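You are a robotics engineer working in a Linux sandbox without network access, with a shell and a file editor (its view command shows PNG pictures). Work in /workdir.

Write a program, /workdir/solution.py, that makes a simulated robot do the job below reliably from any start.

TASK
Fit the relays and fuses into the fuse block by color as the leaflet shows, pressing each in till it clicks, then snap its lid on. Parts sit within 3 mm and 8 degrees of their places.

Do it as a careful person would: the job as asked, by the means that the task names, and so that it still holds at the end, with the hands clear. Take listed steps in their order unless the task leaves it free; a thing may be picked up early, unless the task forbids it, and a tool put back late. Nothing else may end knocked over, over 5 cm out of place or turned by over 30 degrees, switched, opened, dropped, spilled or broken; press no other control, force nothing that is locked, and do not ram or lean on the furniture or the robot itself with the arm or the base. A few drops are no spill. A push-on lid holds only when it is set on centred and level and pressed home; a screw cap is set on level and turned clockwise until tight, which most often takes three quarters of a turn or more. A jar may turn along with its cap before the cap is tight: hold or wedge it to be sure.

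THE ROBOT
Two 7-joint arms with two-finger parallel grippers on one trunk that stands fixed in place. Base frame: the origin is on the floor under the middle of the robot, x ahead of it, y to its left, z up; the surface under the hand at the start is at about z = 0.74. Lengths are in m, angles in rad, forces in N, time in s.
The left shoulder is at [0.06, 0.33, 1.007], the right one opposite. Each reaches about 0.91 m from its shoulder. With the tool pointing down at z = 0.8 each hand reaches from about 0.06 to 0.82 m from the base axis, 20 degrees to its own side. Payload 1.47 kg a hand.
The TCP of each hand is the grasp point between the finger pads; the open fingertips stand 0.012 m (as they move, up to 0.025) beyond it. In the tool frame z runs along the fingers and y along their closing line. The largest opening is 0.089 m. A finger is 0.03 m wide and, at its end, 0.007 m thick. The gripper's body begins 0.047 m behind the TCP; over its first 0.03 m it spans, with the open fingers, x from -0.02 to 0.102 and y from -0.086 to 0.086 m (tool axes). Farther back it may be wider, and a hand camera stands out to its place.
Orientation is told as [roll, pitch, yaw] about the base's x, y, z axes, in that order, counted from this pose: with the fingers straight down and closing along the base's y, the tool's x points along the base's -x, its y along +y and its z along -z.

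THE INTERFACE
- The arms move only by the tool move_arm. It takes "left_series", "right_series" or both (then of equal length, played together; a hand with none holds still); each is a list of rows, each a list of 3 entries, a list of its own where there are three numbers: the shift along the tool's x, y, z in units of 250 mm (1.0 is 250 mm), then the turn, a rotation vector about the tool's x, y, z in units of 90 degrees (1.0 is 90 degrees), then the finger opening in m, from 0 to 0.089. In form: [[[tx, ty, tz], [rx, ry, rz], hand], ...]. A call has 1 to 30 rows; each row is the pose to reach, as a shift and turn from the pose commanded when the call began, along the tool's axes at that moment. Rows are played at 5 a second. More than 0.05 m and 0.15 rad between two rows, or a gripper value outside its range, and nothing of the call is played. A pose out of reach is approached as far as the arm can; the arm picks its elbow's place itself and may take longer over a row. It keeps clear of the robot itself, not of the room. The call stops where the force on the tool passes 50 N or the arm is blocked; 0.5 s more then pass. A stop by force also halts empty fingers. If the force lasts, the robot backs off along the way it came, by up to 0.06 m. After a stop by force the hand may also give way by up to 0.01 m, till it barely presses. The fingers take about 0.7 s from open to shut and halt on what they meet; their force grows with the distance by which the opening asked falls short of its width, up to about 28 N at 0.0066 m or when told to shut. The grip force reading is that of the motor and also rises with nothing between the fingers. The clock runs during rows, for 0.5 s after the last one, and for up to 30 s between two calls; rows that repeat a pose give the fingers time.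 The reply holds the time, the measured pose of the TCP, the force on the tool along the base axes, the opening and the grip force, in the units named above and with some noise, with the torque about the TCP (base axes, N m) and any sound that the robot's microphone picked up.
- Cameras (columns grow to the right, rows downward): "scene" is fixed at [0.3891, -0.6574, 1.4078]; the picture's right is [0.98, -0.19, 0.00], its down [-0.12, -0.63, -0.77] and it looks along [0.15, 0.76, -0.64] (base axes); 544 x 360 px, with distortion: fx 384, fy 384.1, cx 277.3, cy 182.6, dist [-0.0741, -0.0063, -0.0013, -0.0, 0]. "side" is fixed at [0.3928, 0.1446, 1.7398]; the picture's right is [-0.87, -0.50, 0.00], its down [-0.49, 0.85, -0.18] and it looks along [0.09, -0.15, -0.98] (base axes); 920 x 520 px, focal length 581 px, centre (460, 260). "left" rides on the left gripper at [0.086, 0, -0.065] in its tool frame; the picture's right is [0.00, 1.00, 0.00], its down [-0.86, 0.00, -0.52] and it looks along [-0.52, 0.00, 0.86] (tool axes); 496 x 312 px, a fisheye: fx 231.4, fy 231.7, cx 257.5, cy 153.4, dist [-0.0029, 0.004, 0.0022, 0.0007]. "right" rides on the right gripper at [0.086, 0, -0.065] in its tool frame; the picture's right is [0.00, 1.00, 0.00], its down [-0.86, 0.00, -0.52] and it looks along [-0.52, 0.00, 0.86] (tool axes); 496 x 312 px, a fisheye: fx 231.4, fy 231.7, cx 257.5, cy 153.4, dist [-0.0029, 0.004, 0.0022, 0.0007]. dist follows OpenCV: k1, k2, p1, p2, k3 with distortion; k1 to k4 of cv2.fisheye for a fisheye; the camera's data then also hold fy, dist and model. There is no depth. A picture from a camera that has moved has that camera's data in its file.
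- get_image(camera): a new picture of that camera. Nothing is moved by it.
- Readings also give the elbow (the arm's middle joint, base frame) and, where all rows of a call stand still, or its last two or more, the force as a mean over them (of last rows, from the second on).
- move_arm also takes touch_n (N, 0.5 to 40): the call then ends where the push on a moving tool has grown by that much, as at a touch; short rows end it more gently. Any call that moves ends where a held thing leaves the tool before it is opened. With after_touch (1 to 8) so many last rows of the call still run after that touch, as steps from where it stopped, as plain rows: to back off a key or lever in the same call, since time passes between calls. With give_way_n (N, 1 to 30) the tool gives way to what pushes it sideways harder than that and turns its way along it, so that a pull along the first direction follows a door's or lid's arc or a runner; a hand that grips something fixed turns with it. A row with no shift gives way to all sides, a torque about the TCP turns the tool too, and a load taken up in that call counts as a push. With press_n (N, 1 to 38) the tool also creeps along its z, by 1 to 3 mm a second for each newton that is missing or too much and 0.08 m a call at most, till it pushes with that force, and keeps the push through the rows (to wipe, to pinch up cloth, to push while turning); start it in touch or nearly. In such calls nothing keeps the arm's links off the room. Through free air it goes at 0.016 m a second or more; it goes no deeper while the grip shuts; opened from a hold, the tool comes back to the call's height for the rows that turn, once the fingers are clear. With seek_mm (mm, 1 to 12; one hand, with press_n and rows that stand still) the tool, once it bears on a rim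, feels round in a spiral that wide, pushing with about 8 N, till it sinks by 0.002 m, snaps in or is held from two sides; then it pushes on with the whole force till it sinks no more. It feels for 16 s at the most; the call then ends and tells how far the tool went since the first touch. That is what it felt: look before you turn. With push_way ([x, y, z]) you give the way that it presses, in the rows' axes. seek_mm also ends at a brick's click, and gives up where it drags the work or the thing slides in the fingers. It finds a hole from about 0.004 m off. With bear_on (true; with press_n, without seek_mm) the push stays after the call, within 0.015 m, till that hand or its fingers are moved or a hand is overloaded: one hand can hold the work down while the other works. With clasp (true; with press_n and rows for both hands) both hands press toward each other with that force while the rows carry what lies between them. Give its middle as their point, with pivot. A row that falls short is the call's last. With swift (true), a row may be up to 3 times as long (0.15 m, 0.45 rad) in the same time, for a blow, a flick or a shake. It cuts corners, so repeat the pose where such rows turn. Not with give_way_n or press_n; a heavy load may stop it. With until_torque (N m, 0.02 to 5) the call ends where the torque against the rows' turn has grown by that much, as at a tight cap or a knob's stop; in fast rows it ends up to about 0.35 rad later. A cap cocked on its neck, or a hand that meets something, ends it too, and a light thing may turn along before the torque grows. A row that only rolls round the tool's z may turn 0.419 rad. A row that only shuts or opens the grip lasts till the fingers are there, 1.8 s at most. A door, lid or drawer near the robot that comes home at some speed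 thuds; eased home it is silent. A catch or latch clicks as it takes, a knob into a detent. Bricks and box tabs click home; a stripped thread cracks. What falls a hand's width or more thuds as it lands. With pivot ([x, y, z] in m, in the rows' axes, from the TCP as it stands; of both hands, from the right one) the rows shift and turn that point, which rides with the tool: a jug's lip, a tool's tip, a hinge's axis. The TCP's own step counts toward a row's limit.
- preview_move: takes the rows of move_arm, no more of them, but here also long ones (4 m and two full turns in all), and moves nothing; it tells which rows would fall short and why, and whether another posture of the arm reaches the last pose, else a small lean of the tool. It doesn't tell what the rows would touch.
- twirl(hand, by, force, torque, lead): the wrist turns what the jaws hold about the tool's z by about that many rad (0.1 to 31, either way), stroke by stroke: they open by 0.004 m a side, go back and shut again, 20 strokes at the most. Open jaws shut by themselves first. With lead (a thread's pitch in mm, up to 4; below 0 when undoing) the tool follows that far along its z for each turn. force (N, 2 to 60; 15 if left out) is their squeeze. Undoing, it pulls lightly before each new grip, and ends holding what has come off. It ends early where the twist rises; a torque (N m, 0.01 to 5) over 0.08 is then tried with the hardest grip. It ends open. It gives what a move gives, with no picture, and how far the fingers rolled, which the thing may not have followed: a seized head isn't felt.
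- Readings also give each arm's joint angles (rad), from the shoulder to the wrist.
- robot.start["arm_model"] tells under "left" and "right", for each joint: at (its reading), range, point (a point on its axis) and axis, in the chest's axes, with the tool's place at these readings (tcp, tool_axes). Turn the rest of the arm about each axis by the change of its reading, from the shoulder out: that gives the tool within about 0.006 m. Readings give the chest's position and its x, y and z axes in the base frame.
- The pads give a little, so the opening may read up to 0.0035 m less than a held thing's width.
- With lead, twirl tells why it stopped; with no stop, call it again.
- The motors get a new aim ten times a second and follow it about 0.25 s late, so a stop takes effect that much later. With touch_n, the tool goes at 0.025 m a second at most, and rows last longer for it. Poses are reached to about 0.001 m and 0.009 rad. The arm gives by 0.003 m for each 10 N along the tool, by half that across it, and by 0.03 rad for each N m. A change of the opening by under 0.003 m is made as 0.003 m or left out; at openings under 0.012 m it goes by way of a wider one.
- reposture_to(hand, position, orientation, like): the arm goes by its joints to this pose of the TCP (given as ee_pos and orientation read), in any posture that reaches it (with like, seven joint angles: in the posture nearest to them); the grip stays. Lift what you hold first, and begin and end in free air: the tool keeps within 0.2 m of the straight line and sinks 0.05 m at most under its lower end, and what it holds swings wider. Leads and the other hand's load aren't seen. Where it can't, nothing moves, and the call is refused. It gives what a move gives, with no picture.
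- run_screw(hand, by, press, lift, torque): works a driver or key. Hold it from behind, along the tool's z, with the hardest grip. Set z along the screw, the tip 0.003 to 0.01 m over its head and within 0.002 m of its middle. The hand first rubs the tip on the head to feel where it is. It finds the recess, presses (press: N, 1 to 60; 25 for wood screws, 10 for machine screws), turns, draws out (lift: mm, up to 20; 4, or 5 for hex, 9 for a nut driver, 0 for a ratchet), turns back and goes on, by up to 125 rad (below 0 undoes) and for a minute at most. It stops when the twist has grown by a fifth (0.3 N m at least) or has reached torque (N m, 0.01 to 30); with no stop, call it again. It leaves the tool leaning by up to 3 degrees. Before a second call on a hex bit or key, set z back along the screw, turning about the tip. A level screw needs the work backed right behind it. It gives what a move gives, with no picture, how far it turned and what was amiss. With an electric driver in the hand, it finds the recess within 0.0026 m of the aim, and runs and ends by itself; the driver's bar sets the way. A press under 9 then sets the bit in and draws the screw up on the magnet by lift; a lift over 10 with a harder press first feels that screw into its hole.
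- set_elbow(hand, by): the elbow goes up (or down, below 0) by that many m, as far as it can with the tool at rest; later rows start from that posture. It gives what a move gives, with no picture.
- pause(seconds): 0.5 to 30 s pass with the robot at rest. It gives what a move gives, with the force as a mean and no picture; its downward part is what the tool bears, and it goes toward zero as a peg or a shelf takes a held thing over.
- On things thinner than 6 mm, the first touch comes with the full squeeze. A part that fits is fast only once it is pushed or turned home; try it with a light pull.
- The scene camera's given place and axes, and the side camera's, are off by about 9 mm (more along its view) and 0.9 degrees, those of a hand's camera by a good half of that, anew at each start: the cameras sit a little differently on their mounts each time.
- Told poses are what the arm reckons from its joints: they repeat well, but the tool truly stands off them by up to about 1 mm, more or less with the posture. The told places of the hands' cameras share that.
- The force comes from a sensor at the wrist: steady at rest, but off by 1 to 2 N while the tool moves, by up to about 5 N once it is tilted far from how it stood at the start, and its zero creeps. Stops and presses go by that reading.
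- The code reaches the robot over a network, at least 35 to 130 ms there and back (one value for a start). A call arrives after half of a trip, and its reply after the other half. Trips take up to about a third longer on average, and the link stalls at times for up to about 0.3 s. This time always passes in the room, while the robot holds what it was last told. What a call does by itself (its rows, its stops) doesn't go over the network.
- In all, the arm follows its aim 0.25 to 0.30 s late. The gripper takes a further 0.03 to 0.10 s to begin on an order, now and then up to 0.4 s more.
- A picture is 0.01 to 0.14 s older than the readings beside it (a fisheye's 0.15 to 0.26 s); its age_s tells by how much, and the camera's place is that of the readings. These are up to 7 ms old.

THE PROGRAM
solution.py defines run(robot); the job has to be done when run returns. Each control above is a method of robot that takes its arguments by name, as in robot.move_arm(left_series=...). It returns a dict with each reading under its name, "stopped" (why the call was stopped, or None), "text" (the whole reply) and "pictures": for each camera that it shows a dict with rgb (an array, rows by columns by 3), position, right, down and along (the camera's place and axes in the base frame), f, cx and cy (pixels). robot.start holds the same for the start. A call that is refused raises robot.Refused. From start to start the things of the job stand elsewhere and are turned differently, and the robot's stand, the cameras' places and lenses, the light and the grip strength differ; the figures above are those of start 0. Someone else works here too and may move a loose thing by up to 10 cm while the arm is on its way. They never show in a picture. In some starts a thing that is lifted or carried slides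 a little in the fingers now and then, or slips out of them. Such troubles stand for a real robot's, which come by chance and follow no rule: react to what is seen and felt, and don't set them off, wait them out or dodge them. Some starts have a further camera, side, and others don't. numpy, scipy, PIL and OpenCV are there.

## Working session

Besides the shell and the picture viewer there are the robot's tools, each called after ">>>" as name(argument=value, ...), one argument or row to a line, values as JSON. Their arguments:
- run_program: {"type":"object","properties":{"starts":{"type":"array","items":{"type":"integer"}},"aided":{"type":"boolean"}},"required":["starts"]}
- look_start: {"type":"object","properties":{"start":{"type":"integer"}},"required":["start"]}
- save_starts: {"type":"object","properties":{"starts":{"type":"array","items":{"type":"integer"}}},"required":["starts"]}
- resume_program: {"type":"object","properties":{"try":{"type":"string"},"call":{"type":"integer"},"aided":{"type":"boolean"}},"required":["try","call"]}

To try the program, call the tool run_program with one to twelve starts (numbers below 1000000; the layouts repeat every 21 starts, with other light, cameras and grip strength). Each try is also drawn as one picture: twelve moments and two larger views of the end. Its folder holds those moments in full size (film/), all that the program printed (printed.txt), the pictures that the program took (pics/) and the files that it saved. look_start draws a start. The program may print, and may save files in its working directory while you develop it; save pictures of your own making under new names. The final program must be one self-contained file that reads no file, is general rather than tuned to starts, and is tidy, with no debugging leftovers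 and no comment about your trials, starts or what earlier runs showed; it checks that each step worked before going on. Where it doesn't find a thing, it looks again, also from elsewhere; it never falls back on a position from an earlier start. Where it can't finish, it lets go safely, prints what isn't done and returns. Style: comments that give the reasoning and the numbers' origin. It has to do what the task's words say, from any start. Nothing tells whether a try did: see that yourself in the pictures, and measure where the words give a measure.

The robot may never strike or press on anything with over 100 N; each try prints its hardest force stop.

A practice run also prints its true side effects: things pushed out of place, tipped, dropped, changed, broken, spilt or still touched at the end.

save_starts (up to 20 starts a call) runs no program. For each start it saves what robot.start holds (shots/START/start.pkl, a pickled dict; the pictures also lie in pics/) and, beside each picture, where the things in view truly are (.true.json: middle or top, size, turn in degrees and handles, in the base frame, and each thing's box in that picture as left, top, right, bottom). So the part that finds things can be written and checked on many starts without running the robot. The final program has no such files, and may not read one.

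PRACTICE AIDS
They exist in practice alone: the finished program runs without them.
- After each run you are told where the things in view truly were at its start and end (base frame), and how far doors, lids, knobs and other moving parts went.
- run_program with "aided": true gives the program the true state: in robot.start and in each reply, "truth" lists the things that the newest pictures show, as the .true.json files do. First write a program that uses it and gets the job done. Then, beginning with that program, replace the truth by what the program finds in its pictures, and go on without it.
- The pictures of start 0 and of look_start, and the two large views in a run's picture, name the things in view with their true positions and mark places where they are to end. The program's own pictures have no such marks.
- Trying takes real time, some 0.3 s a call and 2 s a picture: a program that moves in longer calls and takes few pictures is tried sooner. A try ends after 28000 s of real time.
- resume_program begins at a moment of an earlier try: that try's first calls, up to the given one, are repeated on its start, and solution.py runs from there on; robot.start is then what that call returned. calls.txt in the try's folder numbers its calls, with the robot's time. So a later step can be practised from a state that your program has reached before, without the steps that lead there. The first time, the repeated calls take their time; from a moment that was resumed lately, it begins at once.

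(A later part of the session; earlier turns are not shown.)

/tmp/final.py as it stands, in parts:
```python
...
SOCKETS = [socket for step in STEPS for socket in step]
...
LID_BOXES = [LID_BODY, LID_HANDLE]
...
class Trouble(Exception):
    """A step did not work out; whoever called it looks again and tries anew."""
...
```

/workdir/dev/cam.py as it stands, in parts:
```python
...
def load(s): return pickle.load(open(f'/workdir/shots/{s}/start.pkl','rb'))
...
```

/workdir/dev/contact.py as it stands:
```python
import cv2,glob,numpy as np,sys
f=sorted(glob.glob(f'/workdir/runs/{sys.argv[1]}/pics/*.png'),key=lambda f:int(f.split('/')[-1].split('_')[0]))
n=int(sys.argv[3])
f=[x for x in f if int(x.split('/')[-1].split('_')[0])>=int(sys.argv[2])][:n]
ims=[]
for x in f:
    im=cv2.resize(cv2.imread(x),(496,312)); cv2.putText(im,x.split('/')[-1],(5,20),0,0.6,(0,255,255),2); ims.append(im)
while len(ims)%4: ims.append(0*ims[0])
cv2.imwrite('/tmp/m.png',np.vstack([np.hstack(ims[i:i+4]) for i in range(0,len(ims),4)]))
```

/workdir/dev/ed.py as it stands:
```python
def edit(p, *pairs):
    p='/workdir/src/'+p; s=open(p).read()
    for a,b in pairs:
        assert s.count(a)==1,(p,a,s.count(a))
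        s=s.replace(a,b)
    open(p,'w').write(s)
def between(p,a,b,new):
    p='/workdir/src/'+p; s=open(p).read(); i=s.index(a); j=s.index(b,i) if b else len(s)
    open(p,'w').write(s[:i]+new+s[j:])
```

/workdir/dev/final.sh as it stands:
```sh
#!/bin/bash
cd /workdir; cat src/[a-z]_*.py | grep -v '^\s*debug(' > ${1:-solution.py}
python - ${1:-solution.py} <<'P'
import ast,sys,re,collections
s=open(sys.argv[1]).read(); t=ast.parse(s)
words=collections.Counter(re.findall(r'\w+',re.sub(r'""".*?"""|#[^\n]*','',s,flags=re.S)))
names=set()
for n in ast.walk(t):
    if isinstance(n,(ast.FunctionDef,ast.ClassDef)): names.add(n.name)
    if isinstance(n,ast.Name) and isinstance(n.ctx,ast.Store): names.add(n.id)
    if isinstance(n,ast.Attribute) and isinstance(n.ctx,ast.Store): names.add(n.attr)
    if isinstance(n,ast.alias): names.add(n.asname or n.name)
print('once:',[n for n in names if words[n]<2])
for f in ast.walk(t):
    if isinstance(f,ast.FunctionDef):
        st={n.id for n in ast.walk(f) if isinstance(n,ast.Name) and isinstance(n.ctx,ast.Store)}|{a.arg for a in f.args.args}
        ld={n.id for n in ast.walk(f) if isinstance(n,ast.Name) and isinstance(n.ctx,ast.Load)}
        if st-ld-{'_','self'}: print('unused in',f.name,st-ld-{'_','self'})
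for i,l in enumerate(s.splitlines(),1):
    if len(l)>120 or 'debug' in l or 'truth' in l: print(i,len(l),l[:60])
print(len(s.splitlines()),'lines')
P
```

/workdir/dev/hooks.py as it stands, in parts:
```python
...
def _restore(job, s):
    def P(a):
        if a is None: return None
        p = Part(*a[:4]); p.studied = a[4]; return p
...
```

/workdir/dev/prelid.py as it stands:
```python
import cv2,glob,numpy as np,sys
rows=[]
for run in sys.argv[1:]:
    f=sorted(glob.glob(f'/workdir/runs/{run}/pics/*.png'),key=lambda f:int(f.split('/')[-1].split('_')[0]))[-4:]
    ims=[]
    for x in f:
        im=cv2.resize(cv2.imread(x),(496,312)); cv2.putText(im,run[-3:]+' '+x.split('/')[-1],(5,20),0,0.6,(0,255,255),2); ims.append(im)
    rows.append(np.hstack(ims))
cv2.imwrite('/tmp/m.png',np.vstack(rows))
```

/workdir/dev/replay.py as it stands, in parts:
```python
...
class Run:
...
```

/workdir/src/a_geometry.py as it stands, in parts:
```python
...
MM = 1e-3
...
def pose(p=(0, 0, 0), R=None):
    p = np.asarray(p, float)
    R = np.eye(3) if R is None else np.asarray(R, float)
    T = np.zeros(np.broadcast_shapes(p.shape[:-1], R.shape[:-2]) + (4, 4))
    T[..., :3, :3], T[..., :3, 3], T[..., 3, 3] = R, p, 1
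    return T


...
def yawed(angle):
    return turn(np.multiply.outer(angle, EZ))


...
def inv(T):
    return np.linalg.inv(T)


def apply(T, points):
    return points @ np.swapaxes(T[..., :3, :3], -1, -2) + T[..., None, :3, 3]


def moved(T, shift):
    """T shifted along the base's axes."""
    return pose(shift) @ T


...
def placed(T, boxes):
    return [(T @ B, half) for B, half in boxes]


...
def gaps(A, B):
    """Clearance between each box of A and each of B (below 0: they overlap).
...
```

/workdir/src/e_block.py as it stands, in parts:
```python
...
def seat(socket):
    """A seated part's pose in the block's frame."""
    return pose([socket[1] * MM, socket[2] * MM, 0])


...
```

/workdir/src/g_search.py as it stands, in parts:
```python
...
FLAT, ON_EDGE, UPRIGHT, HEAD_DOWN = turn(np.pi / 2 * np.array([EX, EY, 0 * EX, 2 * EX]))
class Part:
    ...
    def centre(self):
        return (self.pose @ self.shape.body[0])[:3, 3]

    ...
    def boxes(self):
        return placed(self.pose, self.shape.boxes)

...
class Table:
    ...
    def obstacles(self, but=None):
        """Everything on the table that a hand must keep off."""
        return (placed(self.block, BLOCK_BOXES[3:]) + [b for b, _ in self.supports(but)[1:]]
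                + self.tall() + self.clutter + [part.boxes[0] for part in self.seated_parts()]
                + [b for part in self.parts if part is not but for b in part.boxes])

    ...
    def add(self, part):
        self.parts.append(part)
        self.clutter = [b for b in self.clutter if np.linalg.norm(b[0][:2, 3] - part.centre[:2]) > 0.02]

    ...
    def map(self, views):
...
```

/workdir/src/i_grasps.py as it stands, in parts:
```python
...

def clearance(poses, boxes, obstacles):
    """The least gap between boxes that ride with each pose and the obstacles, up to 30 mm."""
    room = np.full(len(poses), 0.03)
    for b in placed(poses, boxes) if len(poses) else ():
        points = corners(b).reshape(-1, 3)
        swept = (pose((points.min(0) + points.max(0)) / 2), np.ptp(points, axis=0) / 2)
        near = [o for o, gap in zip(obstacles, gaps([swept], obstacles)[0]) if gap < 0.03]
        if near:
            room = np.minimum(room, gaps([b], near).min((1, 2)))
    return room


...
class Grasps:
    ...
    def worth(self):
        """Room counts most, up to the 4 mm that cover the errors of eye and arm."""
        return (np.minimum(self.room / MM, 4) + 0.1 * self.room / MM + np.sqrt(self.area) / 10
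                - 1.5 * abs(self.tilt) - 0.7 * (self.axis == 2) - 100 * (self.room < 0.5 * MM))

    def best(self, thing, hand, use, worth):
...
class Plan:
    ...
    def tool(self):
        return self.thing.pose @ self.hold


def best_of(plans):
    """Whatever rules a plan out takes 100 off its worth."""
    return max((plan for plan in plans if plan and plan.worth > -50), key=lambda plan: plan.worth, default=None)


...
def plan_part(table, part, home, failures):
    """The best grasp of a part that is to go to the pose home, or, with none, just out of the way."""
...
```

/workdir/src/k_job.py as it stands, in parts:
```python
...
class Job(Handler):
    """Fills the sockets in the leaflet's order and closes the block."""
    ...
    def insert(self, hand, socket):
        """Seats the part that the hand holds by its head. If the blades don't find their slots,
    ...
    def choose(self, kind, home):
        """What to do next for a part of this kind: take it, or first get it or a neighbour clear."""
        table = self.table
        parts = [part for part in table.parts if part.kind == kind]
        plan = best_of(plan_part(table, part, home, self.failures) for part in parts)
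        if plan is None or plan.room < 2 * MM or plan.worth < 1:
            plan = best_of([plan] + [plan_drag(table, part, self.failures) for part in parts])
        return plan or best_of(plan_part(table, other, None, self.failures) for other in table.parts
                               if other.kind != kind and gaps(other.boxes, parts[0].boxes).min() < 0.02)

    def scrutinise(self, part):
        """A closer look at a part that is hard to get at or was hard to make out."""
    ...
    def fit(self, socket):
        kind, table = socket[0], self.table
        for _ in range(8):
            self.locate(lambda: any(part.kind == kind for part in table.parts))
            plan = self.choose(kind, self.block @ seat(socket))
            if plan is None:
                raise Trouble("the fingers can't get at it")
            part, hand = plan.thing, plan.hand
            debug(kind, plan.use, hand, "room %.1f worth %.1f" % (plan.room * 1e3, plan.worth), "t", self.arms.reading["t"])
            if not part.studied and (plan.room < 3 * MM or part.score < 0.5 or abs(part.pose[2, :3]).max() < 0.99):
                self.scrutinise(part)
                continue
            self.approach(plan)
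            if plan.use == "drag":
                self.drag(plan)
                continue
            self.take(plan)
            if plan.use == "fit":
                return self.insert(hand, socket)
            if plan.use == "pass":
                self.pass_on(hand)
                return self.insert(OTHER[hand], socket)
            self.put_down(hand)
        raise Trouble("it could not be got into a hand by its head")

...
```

```bash
cd /workdir && nproc && sed -n 40,80p dev/hooks.py && grep -n "class Part" -A28 src/*.py | cut -d- -f3- | head -40 && grep -n "A part's axes when" -A12 src/g_search.py && grep -n "def press" -A22 src/c_arms.py && grep -n "def gaps" -A22 src/a_geometry.py
```

```text
2
_wrap('picture', after=_pic)
for _n in ('fit', 'close', 'insert', 'recover'):
    _wrap(_n, before=lambda job, *a, _n=_n: job.table is not None and _note(_n)(job, *a))
def _m0(job, hand, *a): _note('measure')(job, hand); _truth(job, hand, 'before')
_wrap('measure', before=_m0, after=lambda job, hand, *a: _truth(job, hand, 'after '))
def _p0(job, hand, *a):
    job.picture(hand); _truth(job, hand, 'at socket'); _note('push')(job, hand)
_wrap('push_home', before=_p0)
src/g_search.py:10:class Part:
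    def __init__(self, kind, T, score=1.0, slotted=False):
        self.kind, self.pose, self.score, self.slotted = kind, T, score, slotted
        self.shape, self.stuff = (LID, "dark") if kind == "lid" else (KINDS[kind][0], kind)
        self.studied = False

    def at(self, T):
        return Part(self.kind, T)

    @property
    def centre(self):
        return (self.pose @ self.shape.body[0])[:3, 3]

    @property
    def boxes(self):
        return placed(self.pose, self.shape.boxes)

    @property
    def bottom(self):
        return min(corners(b)[:, 2].min() for b in self.boxes)


def clearest(sights, point, count):
    worth = np.array([sight.locate(point[None])[1][0] for sight in sights])
    return [sights[k] for k in np.argsort(-worth)[:count] if worth[k] > 0]


def plan(sights, stuffs, points):
    """For each stuff, its mean likeness at the points over all sights that show them."""
6:# A part's axes when it lies flat, lies on its narrow side, stands on its blades or on its head.
7-FLAT, ON_EDGE, UPRIGHT, HEAD_DOWN = turn(np.pi / 2 * np.array([EX, EY, 0 * EX, 2 * EX]))
8-
9-
10-class Part:
11-    def __init__(self, kind, T, score=1.0, slotted=False):
12-        self.kind, self.pose, self.score, self.slotted = kind, T, score, slotted
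13-        self.shape, self.stuff = (LID, "dark") if kind == "lid" else (KINDS[kind][0], kind)
14-        self.studied = False
15-
16-    def at(self, T):
17-        return Part(self.kind, T)
18-
152:    def press(self, hand, force, poses, **options):
153-        """Goes through the poses while pushing straight down, however the tool leans."""
154-        return self.play(hand, poses, press_n=force, push_way=(-self.tool(hand)[2, :3]).tolist(), **options)
155-
156-    def relax(self, hand, zero):
157-        """Backs off till the hand bears next to nothing, lest it spring forward on letting go.
158-        The arm gives 0.3 mm per newton along the tool and half that across it."""
159-        for _ in range(6):
160-            R, push = self.tool(hand)[:3, :3], self.force(hand) - zero
161-            if np.linalg.norm(push) < 2.5:
162-                return
163-            self.nudge(hand, R @ (np.array([0.15, 0.15, 0.3]) * MM * (push @ R)))
164-
165-    def route(self, hand, T, obstacles):
166-        """Poses that lead to T clear of the obstacles and of the other hand, or None.
167-
168-        The straight way is tried first, then ever higher ones that draw in towards the shoulder or out.
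169-        """
170-        obstacles = obstacles + placed(self.tool(OTHER[hand]), self.boxes(OTHER[hand]))
171-        start, end = self.posture(hand), posture(hand, T)
172-        for rise, draw in ((0, 0), (0.04, 0), (0.04, 0.05), (0.09, 0.05), (0.09, -0.08), (0.09, 0.12), (0.16, 0.2)):
173-            points = [start, start.copy(), end.copy(), end]
174-            for q in points[1:3] if rise else ():
105:def gaps(A, B):
106-    """Clearance between each box of A and each of B (below 0: they overlap).
107-
108-    It is the widest gap along the 15 separating axes, which never overstates the distance.
109-    The poses of A may be stacks.
110-    """
111-    Ta, Tb = np.stack([T for T, _ in A], -3)[..., :, None, :, :], np.stack([T for T, _ in B])
112-    ha, hb = np.stack([h for _, h in A])[:, None], np.stack([h for _, h in B])
113-    back = np.swapaxes(Ta[..., :3, :3], -1, -2)
114-    R = back @ Tb[:, :3, :3]
115-    t = (back @ (Tb[:, :3, 3] - Ta[..., :3, 3])[..., None])[..., 0]
116-    S = np.abs(R)
117-    best = np.maximum((np.abs(t) - ha - (S * hb[:, None]).sum(-1)).max(-1),
118-                      (np.abs((t[..., None] * R).sum(-2)) - hb - (S * ha[..., None]).sum(-2)).max(-1))
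119-    for i, j in itertools.product(range(3), repeat=2):
120-        k, l, m, n = (i + 1) % 3, (i + 2) % 3, (j + 1) % 3, (j + 2) % 3
121-        gap = (np.abs(t[..., l] * R[..., k, j] - t[..., k] * R[..., l, j])
122-               - ha[..., k] * S[..., l, j] - ha[..., l] * S[..., k, j]
123-               - hb[..., m] * S[..., i, n] - hb[..., n] * S[..., i, m])
124-        length = np.sqrt(np.maximum(1 - R[..., i, j] ** 2, 0))
125-        best = np.maximum(best, np.where(length > 0.01, gap / np.maximum(length, 0.01), -1))
126-    return best
127-
```

```bash
cd /workdir && cat > dev/t_cover.py <<'E'
from replay import *
import re,collections
def states():
    last={}
    for f in sorted(glob.glob('/workdir/runs/0*_start*/notes.pkl')):
        n,s=map(int,re.findall(r'\d+',f)[:2])
        if n>=30 and n!=47: last[s%21]=f
    out=[]
    for k,f in sorted(last.items()):
        N=pickle.load(open(f,'rb')); seen=set()
        for i,t,b in N:
            if t=='fit':
                st=pickle.loads(b)['state']; n=len(st['table']['seated'])
                if n not in seen: seen.add(n); out.append((k,st))
    return out
_start=None
def mkjob(st):
    global _start
    if _start is None: _start=Run('047_start174').start
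    j=Job(types.SimpleNamespace(start=_start,Refused=Exception)); _restore(j,st); return j
def cases(n,seed=0):
    rng=np.random.default_rng(seed); S=states(); out=[]; total=0
    while len(out)<n:
        k,st=S[rng.integers(len(S))]; j=mkjob(st); t=j.table
        sock=[s for s in SOCKETS if s not in t.seated][0]
        ps=[p for p in t.parts if p.kind==sock[0]]
        if len(ps)!=1 or t.lid is None: continue
        p=ps[0]; a=rng.uniform(0,2*np.pi); c=p.centre+rng.uniform(.02,.1)*yawed(a)[:,0]; c[2]=t.height+p.shape.size[1]/2
        T=pose(c,yawed(rng.uniform(0,2*np.pi))@FLAT)@inv(p.shape.body[0]); p.pose=T
        g=gaps(p.boxes,t.obstacles(p)).min()
        if g<0.5*MM or gaps(placed(pose(),p.boxes[:1]),[t.board]).min()>2*MM: continue
        total+=1
        if g<0.014: out.append((k,st,sock,T))
    return out,total
def setup(case):
    k,st,sock,T=case; j=mkjob(st); p=[p for p in j.table.parts if p.kind==sock[0]][0]; p.pose=T; p.slotted=False
    return j,p,sock
def solve(case):
    j,p,sock=setup(case); seq=[]
    for _ in range(6):
        pl=j.choose(sock[0],j.block@seat(sock))
        if pl is None: return seq+['NONE']
        seq.append('%s%s %.1f'%(pl.use,'' if pl.thing is p else '-other',pl.room*1e3)+(' L%.0f'%(1e3*np.linalg.norm(pl.shift)) if pl.use=='drag' else ''))
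        if pl.use=='drag': pl.thing.pose=moved(pl.thing.pose,pl.shift)
        elif pl.thing is p: return seq
        else: j.table.parts.remove(pl.thing)
    return seq+['LOOP']
if __name__=='__main__':
    if not os.path.exists('/tmp/cases.pkl'): pickle.dump(cases(200),open('/tmp/cases.pkl','wb'))
    C,total=pickle.load(open('/tmp/cases.pkl','rb'))
    idx=list(map(int,sys.argv[1:])) or range(len(C))
    import multiprocessing as mp
    t0=time.time()
    with mp.Pool(2) as P: R=P.map(solve,[C[i] for i in idx],1)
    print('total',total,'tight',len(C),time.time()-t0,collections.Counter(r[-1].split()[0] for r in R))
    for i,r in zip(idx,R):
        if r[-1] in('NONE','LOOP') or len(sys.argv)>1:
            j,p,s=setup(C[i]); print(i,C[i][0],s[0],(apply(inv(j.block),p.centre[None])[0]*1e3).round(),'gap %.1f'%(1e3*gaps(p.boxes,j.table.obstacles(p)).min()),'lidgap %.1f'%(1e3*gaps(p.boxes,placed(j.table.lid,LID_BOXES)).min()),r)
E
export OMP_NUM_THREADS=1 OPENBLAS_NUM_THREADS=1; timeout 570 python dev/t_cover.py
```

```text
Traceback (most recent call last):
  File "/workdir/dev/t_cover.py", line 49, in <module>
    if not os.path.exists('/tmp/cases.pkl'): pickle.dump(cases(200),open('/tmp/cases.pkl','wb'))
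                                                         ~~~~~^^^^^
  File "/workdir/dev/t_cover.py", line 24, in cases
    k,st=S[rng.integers(len(S))]; j=mkjob(st); t=j.table
                                    ~~~~~^^^^
  File "/workdir/dev/t_cover.py", line 20, in mkjob
    j=Job(types.SimpleNamespace(start=_start,Refused=Exception)); _restore(j,st); return j
                                                                  ^^^^^^^^
NameError: name '_restore' is not defined
```

```bash
cd /workdir && sed -i 's/^import re,collections/import re,collections\nfrom replay import _restore/' dev/t_cover.py && rm -f /tmp/cases.pkl && export OMP_NUM_THREADS=1 OPENBLAS_NUM_THREADS=1; timeout 570 python dev/t_cover.py
```

```text
total 641 tight 200 121.21108269691467 Counter({'move': 128, 'pass': 69, 'NONE': 3})
9 10 red [138. 164. -26.] gap 2.0 lidgap 2.5 ['NONE']
41 10 brown [  76. -465.  -26.] gap 9.6 lidgap 349.7 ['NONE']
54 0 red [ 48. 159. -26.] gap 5.3 lidgap 54.0 ['NONE']
```

```bash
cd /workdir && python - <<'E'
import sys; sys.path.insert(0,'dev')
from ed import edit
edit('i_grasps.py',
('''        """Room counts most, up to the 4 mm that cover the errors of eye and arm."""
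        return (np.minimum(self.room / MM, 4) + 0.1 * self.room / MM + np.sqrt(self.area) / 10
                - 1.5 * abs(self.tilt) - 0.7 * (self.axis == 2) - 100 * (self.room < 0.5 * MM))
''','''        """Room counts most, up to the 4 mm that cover the errors of eye and arm. By the same errors a grasp
        that seems a little too tight may well fit; as the fingers stop at a touch, it is kept as a last resort."""
        room = self.room / MM
        return (np.minimum(room, 4) + 0.1 * room + np.sqrt(self.area) / 10 - 1.5 * abs(self.tilt)
                - 0.7 * (self.axis == 2) - 4 * (self.room < TIGHT) - 100 * (room < -1.5))
'''),
('''def clearance(poses, boxes, obstacles):''','''TIGHT = 0.5 * MM    # with less room than this, the fingers may graze something


def clearance(poses, boxes, obstacles):'''))
edit('k_job.py',
('''        return plan or best_of(plan_part(table, other, None, self.failures) for other in table.parts
                               if other.kind != kind and gaps(other.boxes, parts[0].boxes).min() < 0.02)
''','''        if plan is None or plan.room < TIGHT:
            plan = best_of([plan] + [plan_part(table, other, None, self.failures) for other in table.parts
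                                     if other.kind != kind and gaps(other.boxes, parts[0].boxes).min() < 0.02])
        return plan
'''),
('''            if plan is None:
                raise Trouble("the fingers can't get at it")
            part, hand''','''            if plan is None:        # it may have been misjudged, so the next attempt starts from a new look
                self.scrutinise(next(part for part in table.parts if part.kind == kind))
                raise Trouble("the fingers can't get at it")
            part, hand'''))
E
cat > dev/t_alley.py <<'E'
from t_cover import *
r=Run('047_start174'); rng=np.random.default_rng(0)
for k in range(30):
    j=r.job(233,'fit'); t=j.table; p=[p for p in t.parts if p.kind=='teal'][0]; sock=SOCKETS[3]
    if k==0: print(p.centre,(p.pose@p.shape.hull[0])[:3,3],np.degrees(np.arctan2(p.pose[1,2],p.pose[0,2])),t.lid[:3,3],j.block[:3,3])
    else:
        c=pose(p.centre); p.pose=moved(c@pose(R=yawed(rng.normal()*.035))@inv(c)@p.pose,rng.normal(size=3)*[1,1,0]*MM); t.lid=moved(t.lid,rng.normal(size=3)*[.7,1,0]*MM)
    pl=j.choose('teal',j.block@seat(sock))
    print(pl and (pl.use,pl.hand,round(pl.room*1e3,1),round(pl.worth,1),round(pl.opening*1e3),pl.tool[2,2].round(2)))
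E
export OMP_NUM_THREADS=1 OPENBLAS_NUM_THREADS=1; python dev/t_alley.py | sed 's/np.float64//g'; python dev/t_cover.py 9 41 54; grep -A4 "teal move" runs/0{25_start27,40_start132,43_start153}/debug.txt | grep -E "take|gap"
```

```text
[ 0.6169 -0.0697  0.748 ] [ 0.6182 -0.0756  0.748 ] 102.69736709690123 [ 0.7002 -0.0199  0.74  ] [ 0.5396 -0.0201  0.77  ]
('move', 'right', (0.5), (-4.0), 40, (-1.0))
('move', 'right', (0.3), (-4.3), 40, (-1.0))
('move', 'right', (0.2), (-4.3), 40, (-1.0))
('move', 'right', (1.8), (1.4), 42, (-1.0))
('move', 'right', (-0.2), (-4.7), 40, (-1.0))
('move', 'right', (1.0), (0.5), 40, (-1.0))
('move', 'right', (1.1), (0.6), 40, (-1.0))
('move', 'right', (0.5), (-4.0), 40, (-1.0))
('move', 'right', (0.1), (-4.5), 40, (-1.0))
('move', 'right', (0.4), (-4.1), 40, (-1.0))
('move', 'right', (1.5), (1.1), 40, (-1.0))
('move', 'right', (1.1), (0.7), 40, (-1.0))
('move', 'right', (-0.0), (-4.6), 40, (-1.0))
('move', 'right', (1.7), (1.3), 42, (-1.0))
('move', 'right', (0.1), (-4.5), 40, (-1.0))
('move', 'right', (1.5), (1.1), 40, (-1.0))
('move', 'right', (1.9), (1.5), 42, (-1.0))
('move', 'right', (1.3), (0.8), 40, (-1.0))
('move', 'right', (-0.8), (-5.5), 40, (-1.0))
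('move', 'right', (1.5), (1.1), 40, (-1.0))
('move', 'right', (-0.0), (-4.6), 40, (-1.0))
('move', 'right', (0.7), (0.2), 40, (-1.0))
('move', 'right', (1.2), (0.8), 40, (-1.0))
('move', 'right', (0.5), (-4.0), 40, (-1.0))
('move', 'right', (1.2), (0.7), 40, (-1.0))
('move', 'right', (0.0), (-4.6), 40, (-1.0))
('move', 'right', (0.6), (0.1), 40, (-1.0))
('move', 'right', (-0.1), (-4.6), 40, (-1.0))
('move', 'right', (1.3), (0.8), 40, (-1.0))
('move', 'right', (1.6), (1.2), 42, (-1.0))
total 641 tight 200 2.788153648376465 Counter({'NONE': 2, 'move': 1})
9 10 red [138. 164. -26.] gap 2.0 lidgap 2.5 ['NONE']
41 10 brown [  76. -465.  -26.] gap 9.6 lidgap 349.7 ['NONE']
54 0 red [ 48. 159. -26.] gap 5.3 lidgap 54.0 ['move 0.3']
runs/025_start27/debug.txt- 250    take right move short 0.8 [ 0.  -0.3  0. ]
runs/025_start27/debug.txt- 252    gap 37.2 of 37.0 [ 0.  -0.3  0.2]
runs/040_start132/debug.txt- 255    take right move short 0.9 [ 0.7 -0.2  0.1]
runs/040_start132/debug.txt- 257    gap 36.7 of 37.0 [ 0.5 -0.2  0.2]
runs/043_start153/debug.txt- 251    take right move short 0.9 [-0.2 -0.5 -0.1]
runs/043_start153/debug.txt- 253    gap 36.9 of 37.0 [ 0.  -0.2  0. ]
```

```bash
cd /workdir && dev/final.sh && cp solution.py dev/final_048.py && diff dev/final_044.py solution.py; python dev/prelid.py 046_start178
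```

```text
once: ['run']
unused in plan {'layer'}
2316 lines
1514a1515,1517
> TIGHT = 0.5 * MM    # with less room than this, the fingers may graze something
> 
> 
1573,1575c1576,1580
<         """Room counts most, up to the 4 mm that cover the errors of eye and arm."""
<         return (np.minimum(self.room / MM, 4) + 0.1 * self.room / MM + np.sqrt(self.area) / 10
<                 - 1.5 * abs(self.tilt) - 0.7 * (self.axis == 2) - 100 * (self.room < 0.5 * MM))
---
>         """Room counts most, up to the 4 mm that cover the errors of eye and arm. By the same errors a grasp
>         that seems a little too tight may well fit; as the fingers stop at a touch, it is kept as a last resort."""
>         room = self.room / MM
>         return (np.minimum(room, 4) + 0.1 * room + np.sqrt(self.area) / 10 - 1.5 * abs(self.tilt)
>                 - 0.7 * (self.axis == 2) - 4 * (self.room < TIGHT) - 100 * (room < -1.5))
2179,2180c2184,2187
<         return plan or best_of(plan_part(table, other, None, self.failures) for other in table.parts
<                                if other.kind != kind and gaps(other.boxes, parts[0].boxes).min() < 0.02)
---
>         if plan is None or plan.room < TIGHT:
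>             plan = best_of([plan] + [plan_part(table, other, None, self.failures) for other in table.parts
>                                      if other.kind != kind and gaps(other.boxes, parts[0].boxes).min() < 0.02])
>         return plan
2198c2205,2206
<             if plan is None:
---
>             if plan is None:        # it may have been misjudged, so the next attempt starts from a new look
>                 self.scrutinise(next(part for part in table.parts if part.kind == kind))
```

>>> run_program(
  starts=[174,195,216,237,179,180,181,182],
)

```text
start 174: the program ran to its end; ended at 1228 s after 768 calls; force stops 0; side effects: none; picture: runs/048_start174/film.png
truly, at the start (base frame, m): red fuse middle [0.633, 0.185, 0.762], turned 0.0 degrees; yellow fuse middle [0.558, 0.251, 0.744], turned 90.0 degrees; blue fuse middle [0.73, 0.138, 0.744], turned -51.0 degrees; green fuse middle [0.46, -0.002, 0.744], turned 42.0 degrees; brown fuse middle [0.384, 0.18, 0.744], turned 103.0 degrees; orange fuse middle [0.609, 0.129, 0.744], turned 89.0 degrees; white fuse middle [0.696, 0.256, 0.744], turned 67.0 degrees; black relay middle [0.597, -0.282, 0.754], turned -115.0 degrees; grey relay middle [0.535, -0.225, 0.764], turned 0.0 degrees; black relay middle [0.532, -0.322, 0.754], turned 159.0 degrees; purple relay middle [0.685, -0.295, 0.748], turned 179.0 degrees; teal relay middle [0.619, -0.075, 0.748], turned -78.0 degrees; fuse block lid middle [0.7, -0.02, 0.767], turned -90.0 degrees; spacer sleeve middle [0.503, -0.44, 0.751], turned -90.0 degrees; carbon drag washer middle [0.58, -0.443, 0.761], turned -90.0 degrees
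truly, at the end (base frame, m): red fuse middle [0.511, 0.064, 0.775], turned 90.0 degrees; yellow fuse middle [0.511, 0.036, 0.775], turned 90.0 degrees; blue fuse middle [0.511, 0.008, 0.775], turned 90.0 degrees; green fuse middle [0.511, -0.02, 0.776], turned 90.0 degrees; brown fuse middle [0.511, -0.048, 0.775], turned 90.0 degrees; orange fuse middle [0.511, -0.076, 0.775], turned 90.0 degrees; white fuse middle [0.511, -0.104, 0.775], turned 90.0 degrees; black relay middle [0.565, -0.03, 0.777], turned -90.0 degrees; black relay middle [0.565, 0.062, 0.777], turned -90.0 degrees; purple relay middle [0.565, -0.072, 0.777], turned -90.0 degrees; teal relay middle [0.565, -0.108, 0.777], turned -90.0 degrees; fuse block lid middle [0.54, -0.02, 0.791], turned -90.0 degrees; decoy wing middle [0.466, 0.55, 0.759], turned -180.0 degrees; spacer sleeve middle [0.503, -0.44, 0.751], turned -90.0 degrees; main gear middle [0.503, -0.515, 0.744], turned -90.0 degrees; carbon drag washer middle [0.58, -0.443, 0.761], turned -90.0 degrees
All parts are fitted and the lid is snapped on.

start 195: the program ran to its end; ended at 1235 s after 758 calls; force stops 0; side effects: none; picture: runs/048_start195/film.png
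truly, at the start (base frame, m): red fuse middle [0.633, 0.185, 0.762], turned 0.0 degrees; yellow fuse middle [0.558, 0.251, 0.744], turned 90.0 degrees; blue fuse middle [0.73, 0.138, 0.744], turned -51.0 degrees; green fuse middle [0.46, -0.003, 0.744], turned 42.0 degrees; brown fuse middle [0.384, 0.18, 0.744], turned 103.0 degrees; orange fuse middle [0.609, 0.129, 0.744], turned 89.0 degrees; white fuse middle [0.696, 0.256, 0.744], turned 67.0 degrees; black relay middle [0.597, -0.282, 0.754], turned -115.0 degrees; grey relay middle [0.535, -0.225, 0.764], turned 0.0 degrees; black relay middle [0.532, -0.323, 0.754], turned 159.0 degrees; purple relay middle [0.684, -0.296, 0.748], turned 179.0 degrees; teal relay middle [0.619, -0.076, 0.748], turned -78.0 degrees; fuse block lid middle [0.7, -0.02, 0.767], turned -90.0 degrees; decoy wing middle [0.466, 0.55, 0.759], turned 180.0 degrees; spacer sleeve middle [0.503, -0.44, 0.751], turned -90.0 degrees
truly, at the end (base frame, m): red fuse middle [0.511, 0.064, 0.775], turned 90.0 degrees; yellow fuse middle [0.511, 0.036, 0.775], turned 90.0 degrees; blue fuse middle [0.511, 0.008, 0.775], turned 90.0 degrees; green fuse middle [0.511, -0.02, 0.775], turned 90.0 degrees; brown fuse middle [0.511, -0.048, 0.776], turned 90.0 degrees; orange fuse middle [0.511, -0.076, 0.775], turned 90.0 degrees; white fuse middle [0.511, -0.104, 0.775], turned 90.0 degrees; black relay middle [0.565, -0.03, 0.777], turned -90.0 degrees; grey relay middle [0.565, 0.016, 0.777], turned -90.0 degrees; black relay middle [0.565, 0.062, 0.777], turned -90.0 degrees; purple relay middle [0.565, -0.072, 0.777], turned -90.0 degrees; teal relay middle [0.565, -0.108, 0.777], turned 90.0 degrees; fuse block lid middle [0.54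, -0.02, 0.791], turned -90.0 degrees; decoy wing middle [0.466, 0.55, 0.759], turned 180.0 degrees; spacer sleeve middle [0.503, -0.44, 0.751], turned -90.0 degrees; main gear middle [0.503, -0.515, 0.744], turned -90.0 degrees
All parts are fitted and the lid is snapped on.

start 216: the program ran to its end; ended at 1724 s after 1041 calls; force stops 0; side effects: none; picture: runs/048_start216/film.png
truly, at the start (base frame, m): red fuse middle [0.633, 0.185, 0.762], turned 0.0 degrees; yellow fuse middle [0.558, 0.251, 0.744], turned 90.0 degrees; blue fuse middle [0.73, 0.138, 0.744], turned -51.0 degrees; green fuse middle [0.46, -0.002, 0.744], turned 42.0 degrees; brown fuse middle [0.384, 0.18, 0.744], turned 103.0 degrees; orange fuse middle [0.609, 0.129, 0.744], turned 89.0 degrees; white fuse middle [0.696, 0.256, 0.744], turned 67.0 degrees; black relay middle [0.597, -0.282, 0.754], turned -115.0 degrees; grey relay middle [0.535, -0.225, 0.764], turned 0.0 degrees; black relay middle [0.532, -0.322, 0.754], turned 159.0 degrees; purple relay middle [0.685, -0.295, 0.748], turned 179.0 degrees; teal relay middle [0.619, -0.075, 0.748], turned -78.0 degrees; fuse block lid middle [0.7, -0.02, 0.767], turned -90.0 degrees; spacer sleeve middle [0.503, -0.44, 0.751], turned -90.0 degrees; carbon drag washer middle [0.58, -0.443, 0.761], turned -90.0 degrees; decoy battery middle [0.713, 0.471, 0.757], turned 0.0 degrees
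truly, at the end (base frame, m): red fuse middle [0.511, 0.064, 0.775], turned 90.0 degrees; blue fuse middle [0.511, 0.008, 0.775], turned 90.0 degrees; green fuse middle [0.511, -0.02, 0.775], turned 90.0 degrees; brown fuse middle [0.511, -0.048, 0.775], turned 90.0 degrees; orange fuse middle [0.511, -0.076, 0.775], turned 90.0 degrees; white fuse middle [0.511, -0.104, 0.775], turned 90.0 degrees; black relay middle [0.565, 0.062, 0.777], turned -90.0 degrees; grey relay middle [0.565, 0.016, 0.777], turned 90.0 degrees; black relay middle [0.565, -0.03, 0.777], turned -90.0 degrees; purple relay middle [0.565, -0.072, 0.777], turned -90.0 degrees; teal relay middle [0.565, -0.108, 0.777], turned 90.0 degrees; fuse block lid middle [0.54, -0.02, 0.791], turned -90.0 degrees; decoy wing middle [0.466, 0.55, 0.759], turned -180.0 degrees; spacer sleeve middle [0.503, -0.44, 0.751], turned -90.0 degrees; main gear middle [0.503, -0.515, 0.744], turned -90.0 degrees; carbon drag washer middle [0.58, -0.443, 0.761], turned -90.0 degrees
grey part: it slipped out of the right hand
grey part: it did not click
black part: it slipped out of the right hand
teal part: it slipped out of the right hand
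teal part: the fingers met something on their way down
teal part: the fingers met something on their way down
All parts are fitted and the lid is snapped on.

start 237: the program ran to its end; ended at 1221 s after 762 calls; force stops 0; side effects: none; picture: runs/048_start237/film.png
truly, at the start (base frame, m): red fuse middle [0.633, 0.185, 0.762], turned 0.0 degrees; yellow fuse middle [0.558, 0.251, 0.744], turned 90.0 degrees; blue fuse middle [0.73, 0.138, 0.744], turned -51.0 degrees; green fuse middle [0.46, -0.002, 0.744], turned 42.0 degrees; brown fuse middle [0.384, 0.18, 0.744], turned 103.0 degrees; orange fuse middle [0.609, 0.129, 0.744], turned 89.0 degrees; white fuse middle [0.696, 0.256, 0.744], turned 67.0 degrees; black relay middle [0.597, -0.282, 0.754], turned -115.0 degrees; grey relay middle [0.535, -0.225, 0.764], turned 0.0 degrees; black relay middle [0.532, -0.322, 0.754], turned 159.0 degrees; purple relay middle [0.685, -0.295, 0.748], turned 179.0 degrees; teal relay middle [0.619, -0.075, 0.748], turned -78.0 degrees; fuse block lid middle [0.7, -0.02, 0.767], turned -90.0 degrees; carbon drag washer middle [0.58, -0.443, 0.761], turned -90.0 degrees; spacer sleeve middle [0.503, -0.44, 0.751], turned -90.0 degrees; knurled handle nut middle [0.658, -0.435, 0.746], turned -90.0 degrees
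truly, at the end (base frame, m): red fuse middle [0.511, 0.064, 0.775], turned 90.0 degrees; yellow fuse middle [0.511, 0.036, 0.775], turned 90.0 degrees; blue fuse middle [0.511, 0.008, 0.775], turned 90.0 degrees; green fuse middle [0.511, -0.02, 0.775], turned 90.0 degrees; brown fuse middle [0.511, -0.048, 0.775], turned 90.0 degrees; orange fuse middle [0.511, -0.076, 0.776], turned 90.0 degrees; white fuse middle [0.511, -0.104, 0.775], turned 90.0 degrees; black relay middle [0.565, -0.03, 0.777], turned -90.0 degrees; grey relay middle [0.565, 0.016, 0.777], turned -90.0 degrees; black relay middle [0.565, 0.062, 0.777], turned -90.0 degrees; purple relay middle [0.565, -0.072, 0.777], turned -90.0 degrees; teal relay middle [0.565, -0.108, 0.777], turned -90.0 degrees; fuse block lid middle [0.54, -0.02, 0.791], turned -90.0 degrees; decoy wing middle [0.466, 0.55, 0.759], turned -180.0 degrees; spacer sleeve middle [0.503, -0.44, 0.751], turned -90.0 degrees; main gear middle [0.503, -0.515, 0.744], turned -90.0 degrees
All parts are fitted and the lid is snapped on.

start 179: the program ran to its end; ended at 1239 s after 770 calls; force stops 0; side effects: none; picture: runs/048_start179/film.png
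truly, at the start (base frame, m): red fuse middle [0.683, 0.185, 0.762], turned 0.0 degrees; yellow fuse middle [0.449, 0.09, 0.744], turned -125.0 degrees; blue fuse middle [0.724, 0.122, 0.744], turned 38.0 degrees; green fuse middle [0.603, 0.185, 0.762], turned 0.0 degrees; brown fuse middle [0.464, -0.012, 0.744], turned 29.0 degrees; orange fuse middle [0.623, 0.143, 0.744], turned 175.0 degrees; white fuse middle [0.659, 0.128, 0.744], turned 1.0 degrees; black relay middle [0.695, -0.281, 0.754], turned -58.0 degrees; grey relay middle [0.47, -0.12, 0.754], turned 145.0 degrees; black relay middle [0.421, -0.274, 0.754], turned -144.0 degrees; purple relay middle [0.688, -0.369, 0.748], turned 89.0 degrees; teal relay middle [0.622, -0.321, 0.748], turned -14.0 degrees; fuse block lid middle [0.728, -0.053, 0.767], turned -93.0 degrees; decoy wing middle [0.516, 0.55, 0.759], turned 180.0 degrees; spacer sleeve middle [0.553, -0.44, 0.751], turned -90.0 degrees; carbon drag washer middle [0.63, -0.443, 0.761], turned -90.0 degrees
truly, at the end (base frame, m): red fuse middle [0.561, 0.064, 0.775], turned 90.0 degrees; yellow fuse middle [0.561, 0.036, 0.775], turned 90.0 degrees; blue fuse middle [0.561, 0.008, 0.775], turned 90.0 degrees; green fuse middle [0.561, -0.02, 0.775], turned 90.0 degrees; brown fuse middle [0.561, -0.048, 0.775], turned -90.0 degrees; orange fuse middle [0.561, -0.076, 0.775], turned 90.0 degrees; white fuse middle [0.561, -0.104, 0.775], turned 90.0 degrees; black relay middle [0.615, 0.062, 0.777], turned -90.0 degrees; grey relay middle [0.615, 0.016, 0.777], turned -90.0 degrees; black relay middle [0.615, -0.03, 0.777], turned 90.0 degrees; purple relay middle [0.615, -0.072, 0.777], turned -90.0 degrees; teal relay middle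 [0.615, -0.108, 0.777], turned -90.0 degrees; fuse block lid middle [0.59, -0.02, 0.791], turned -90.0 degrees; decoy wing middle [0.516, 0.55, 0.759], turned 180.0 degrees; spacer sleeve middle [0.553, -0.44, 0.751], turned -90.0 degrees; main gear middle [0.553, -0.515, 0.744], turned -90.0 degrees
teal part: it slipped out of the right hand
All parts are fitted and the lid is snapped on.

start 180: the program ran to its end; ended at 1515 s after 919 calls; force stops 0; side effects: none; picture: runs/048_start180/film.png
truly, at the start (base frame, m): red fuse middle [0.7, 0.073, 0.744], turned 69.0 degrees; yellow fuse middle [0.531, 0.22, 0.744], turned -120.0 degrees; blue fuse middle [0.83, 0.184, 0.744], turned 141.0 degrees; green fuse middle [0.603, 0.135, 0.762], turned 0.0 degrees; brown fuse middle [0.43, 0.063, 0.744], turned 60.0 degrees; orange fuse middle [0.639, 0.068, 0.744], turned 90.0 degrees; white fuse middle [0.737, 0.207, 0.744], turned 127.0 degrees; black relay middle [0.602, -0.364, 0.754], turned 70.0 degrees; grey relay middle [0.431, -0.183, 0.754], turned -112.0 degrees; black relay middle [0.373, -0.197, 0.754], turned -4.0 degrees; purple relay middle [0.8, -0.247, 0.748], turned 60.0 degrees; teal relay middle [0.65, -0.209, 0.748], turned -175.0 degrees; fuse block lid middle [0.75, -0.081, 0.767], turned -89.0 degrees
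truly, at the end (base frame, m): red fuse middle [0.561, 0.014, 0.775], turned 90.0 degrees; yellow fuse middle [0.561, -0.014, 0.775], turned 90.0 degrees; blue fuse middle [0.561, -0.042, 0.775], turned -90.0 degrees; green fuse middle [0.561, -0.07, 0.775], turned 90.0 degrees; orange fuse middle [0.561, -0.126, 0.775], turned -90.0 degrees; white fuse middle [0.561, -0.154, 0.775], turned 90.0 degrees; black relay middle [0.615, -0.08, 0.777], turned -90.0 degrees; grey relay middle [0.615, -0.034, 0.777], turned 90.0 degrees; black relay middle [0.615, 0.012, 0.777], turned -90.0 degrees; purple relay middle [0.615, -0.122, 0.777], turned 90.0 degrees; teal relay middle [0.615, -0.158, 0.777], turned 90.0 degrees; fuse block lid middle [0.59, -0.07, 0.791], turned -90.0 degrees; decoy wing middle [0.516, 0.5, 0.759], turned 180.0 degrees; spacer sleeve middle [0.553, -0.49, 0.751], turned -90.0 degrees; main gear middle [0.553, -0.565, 0.744], turned -90.0 degrees; carbon drag washer middle [0.63, -0.493, 0.761], turned -90.0 degrees
grey part: it slipped out of the right hand
orange part: it slipped out of the left hand
brown part: it slipped out of the left hand
All parts are fitted and the lid is snapped on.

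start 181: the program ran to its end; ended at 3540 s after 2050 calls; force stops 0; side effects: none; picture: runs/048_start181/film.png
truly, at the start (base frame, m): red fuse middle [0.683, 0.235, 0.762], turned 0.0 degrees; yellow fuse middle [0.563, 0.235, 0.762], turned 0.0 degrees; blue fuse middle [0.744, 0.302, 0.744], turned 177.0 degrees; green fuse middle [0.47, 0.058, 0.744], turned 127.0 degrees; brown fuse middle [0.433, 0.137, 0.744], turned 106.0 degrees; orange fuse middle [0.648, 0.184, 0.744], turned -138.0 degrees; white fuse middle [0.688, 0.183, 0.744], turned 174.0 degrees; black relay middle [0.74, -0.265, 0.754], turned -74.0 degrees; grey relay middle [0.606, -0.269, 0.754], turned 0.0 degrees; black relay middle [0.509, -0.052, 0.754], turned -105.0 degrees; purple relay middle [0.796, -0.203, 0.748], turned 80.0 degrees; teal relay middle [0.649, -0.115, 0.748], turned -179.0 degrees; fuse block lid middle [0.75, 0.03, 0.767], turned -90.0 degrees; decoy wing middle [0.516, 0.6, 0.759], turned 180.0 degrees; spacer sleeve middle [0.553, -0.39, 0.751], turned -90.0 degrees; carbon drag washer middle [0.63, -0.393, 0.761], turned -90.0 degrees
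truly, at the end (base frame, m): red fuse middle [0.561, 0.114, 0.775], turned 90.0 degrees; yellow fuse middle [0.561, 0.086, 0.775], turned 90.0 degrees; blue fuse middle [0.561, 0.058, 0.775], turned 90.0 degrees; green fuse middle [0.561, 0.03, 0.775], turned 90.0 degrees; brown fuse middle [0.561, 0.002, 0.775], turned 90.0 degrees; orange fuse middle [0.561, -0.026, 0.775], turned -90.0 degrees; white fuse middle [0.561, -0.054, 0.775], turned 90.0 degrees; black relay middle [0.615, 0.112, 0.777], turned -90.0 degrees; grey relay middle [0.615, 0.066, 0.777], turned -90.0 degrees; black relay middle [0.615, 0.024, 0.784], turned -90.0 degrees; purple relay middle [0.615, -0.022, 0.777], turned 90.0 degrees; teal relay middle [0.615, -0.058, 0.777], turned -90.0 degrees; fuse block lid middle [0.75, 0.03, 0.767], turned -90.0 degrees; main gear middle [0.553, -0.465, 0.744], turned -90.0 degrees; spacer sleeve middle [0.553, -0.39, 0.751], turned -90.0 degrees; decoy wing middle [0.516, 0.6, 0.759], turned 180.0 degrees
black part: it slipped out of the left hand
black part: it slipped out of the left hand
black part: it is nowhere to be seen
black part: it is nowhere to be seen
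black part: it is nowhere to be seen
black part: it is nowhere to be seen
black part: it is nowhere to be seen
black part: it is nowhere to be seen
black part: it is nowhere to be seen
green part: it slipped out of the right hand
black part: it is nowhere to be seen
black part: it is nowhere to be seen
black part: it is nowhere to be seen
black part: it is nowhere to be seen
Not done: the black part is not fitted; the lid is not on

start 182: the program ran to its end; ended at 1346 s after 842 calls; force stops 0; side effects: none; picture: runs/048_start182/film.png
truly, at the start (base frame, m): red fuse middle [0.724, 0.354, 0.744], turned 93.0 degrees; yellow fuse middle [0.481, 0.223, 0.744], turned -88.0 degrees; blue fuse middle [0.79, 0.322, 0.744], turned -66.0 degrees; green fuse middle [0.589, 0.222, 0.749], turned 112.0 degrees; brown fuse middle [0.42, 0.282, 0.744], turned 54.0 degrees; orange fuse middle [0.582, 0.344, 0.744], turned -112.0 degrees; white fuse middle [0.729, 0.241, 0.744], turned 139.0 degrees; black relay middle [0.701, -0.125, 0.764], turned 0.0 degrees; grey relay middle [0.577, -0.079, 0.754], turned -120.0 degrees; black relay middle [0.459, -0.087, 0.754], turned 172.0 degrees; purple relay middle [0.758, -0.08, 0.748], turned 124.0 degrees; teal relay middle [0.65, -0.057, 0.748], turned 55.0 degrees; fuse block lid middle [0.747, 0.083, 0.767], turned -88.0 degrees; spacer sleeve middle [0.553, -0.34, 0.751], turned -90.0 degrees; carbon drag washer middle [0.63, -0.343, 0.761], turned -90.0 degrees; main gear middle [0.553, -0.415, 0.744], turned -90.0 degrees
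truly, at the end (base frame, m): red fuse middle [0.561, 0.164, 0.775], turned 90.0 degrees; yellow fuse middle [0.561, 0.136, 0.775], turned 90.0 degrees; blue fuse middle [0.561, 0.108, 0.775], turned -90.0 degrees; green fuse middle [0.561, 0.08, 0.775], turned 90.0 degrees; brown fuse middle [0.561, 0.052, 0.775], turned 90.0 degrees; orange fuse middle [0.561, 0.024, 0.775], turned 90.0 degrees; white fuse middle [0.561, -0.004, 0.775], turned 90.0 degrees; black relay middle [0.615, 0.07, 0.777], turned -90.0 degrees; grey relay middle [0.615, 0.116, 0.777], turned -90.0 degrees; black relay middle [0.615, 0.162, 0.777], turned -90.0 degrees; purple relay middle [0.615, 0.028, 0.777], turned -90.0 degrees; teal relay middle [0.615, -0.008, 0.777], turned 90.0 degrees; fuse block lid middle [0.59, 0.08, 0.791], turned -90.0 degrees; main gear middle [0.553, -0.415, 0.744], turned -90.0 degrees; spacer sleeve middle [0.553, -0.34, 0.751], turned -90.0 degrees; decoy wing middle [0.516, 0.65, 0.759], turned -180.0 degrees
All parts are fitted and the lid is snapped on.
```

```bash
cd /workdir && cmp solution.py dev/final_048.py && echo same; head -3 runs/048_start181/calls.txt; grep -n -i "left the tool" runs/048_start181/calls.txt | cut -c1-200 | head; ls runs/048_start181/pics/*.png | wc -l; python dev/contact.py 048_start181 180 20
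```

```text
same
1 6.8 s move_arm
2 8.8 s move_arm
3 11.4 s move_arm
456
```

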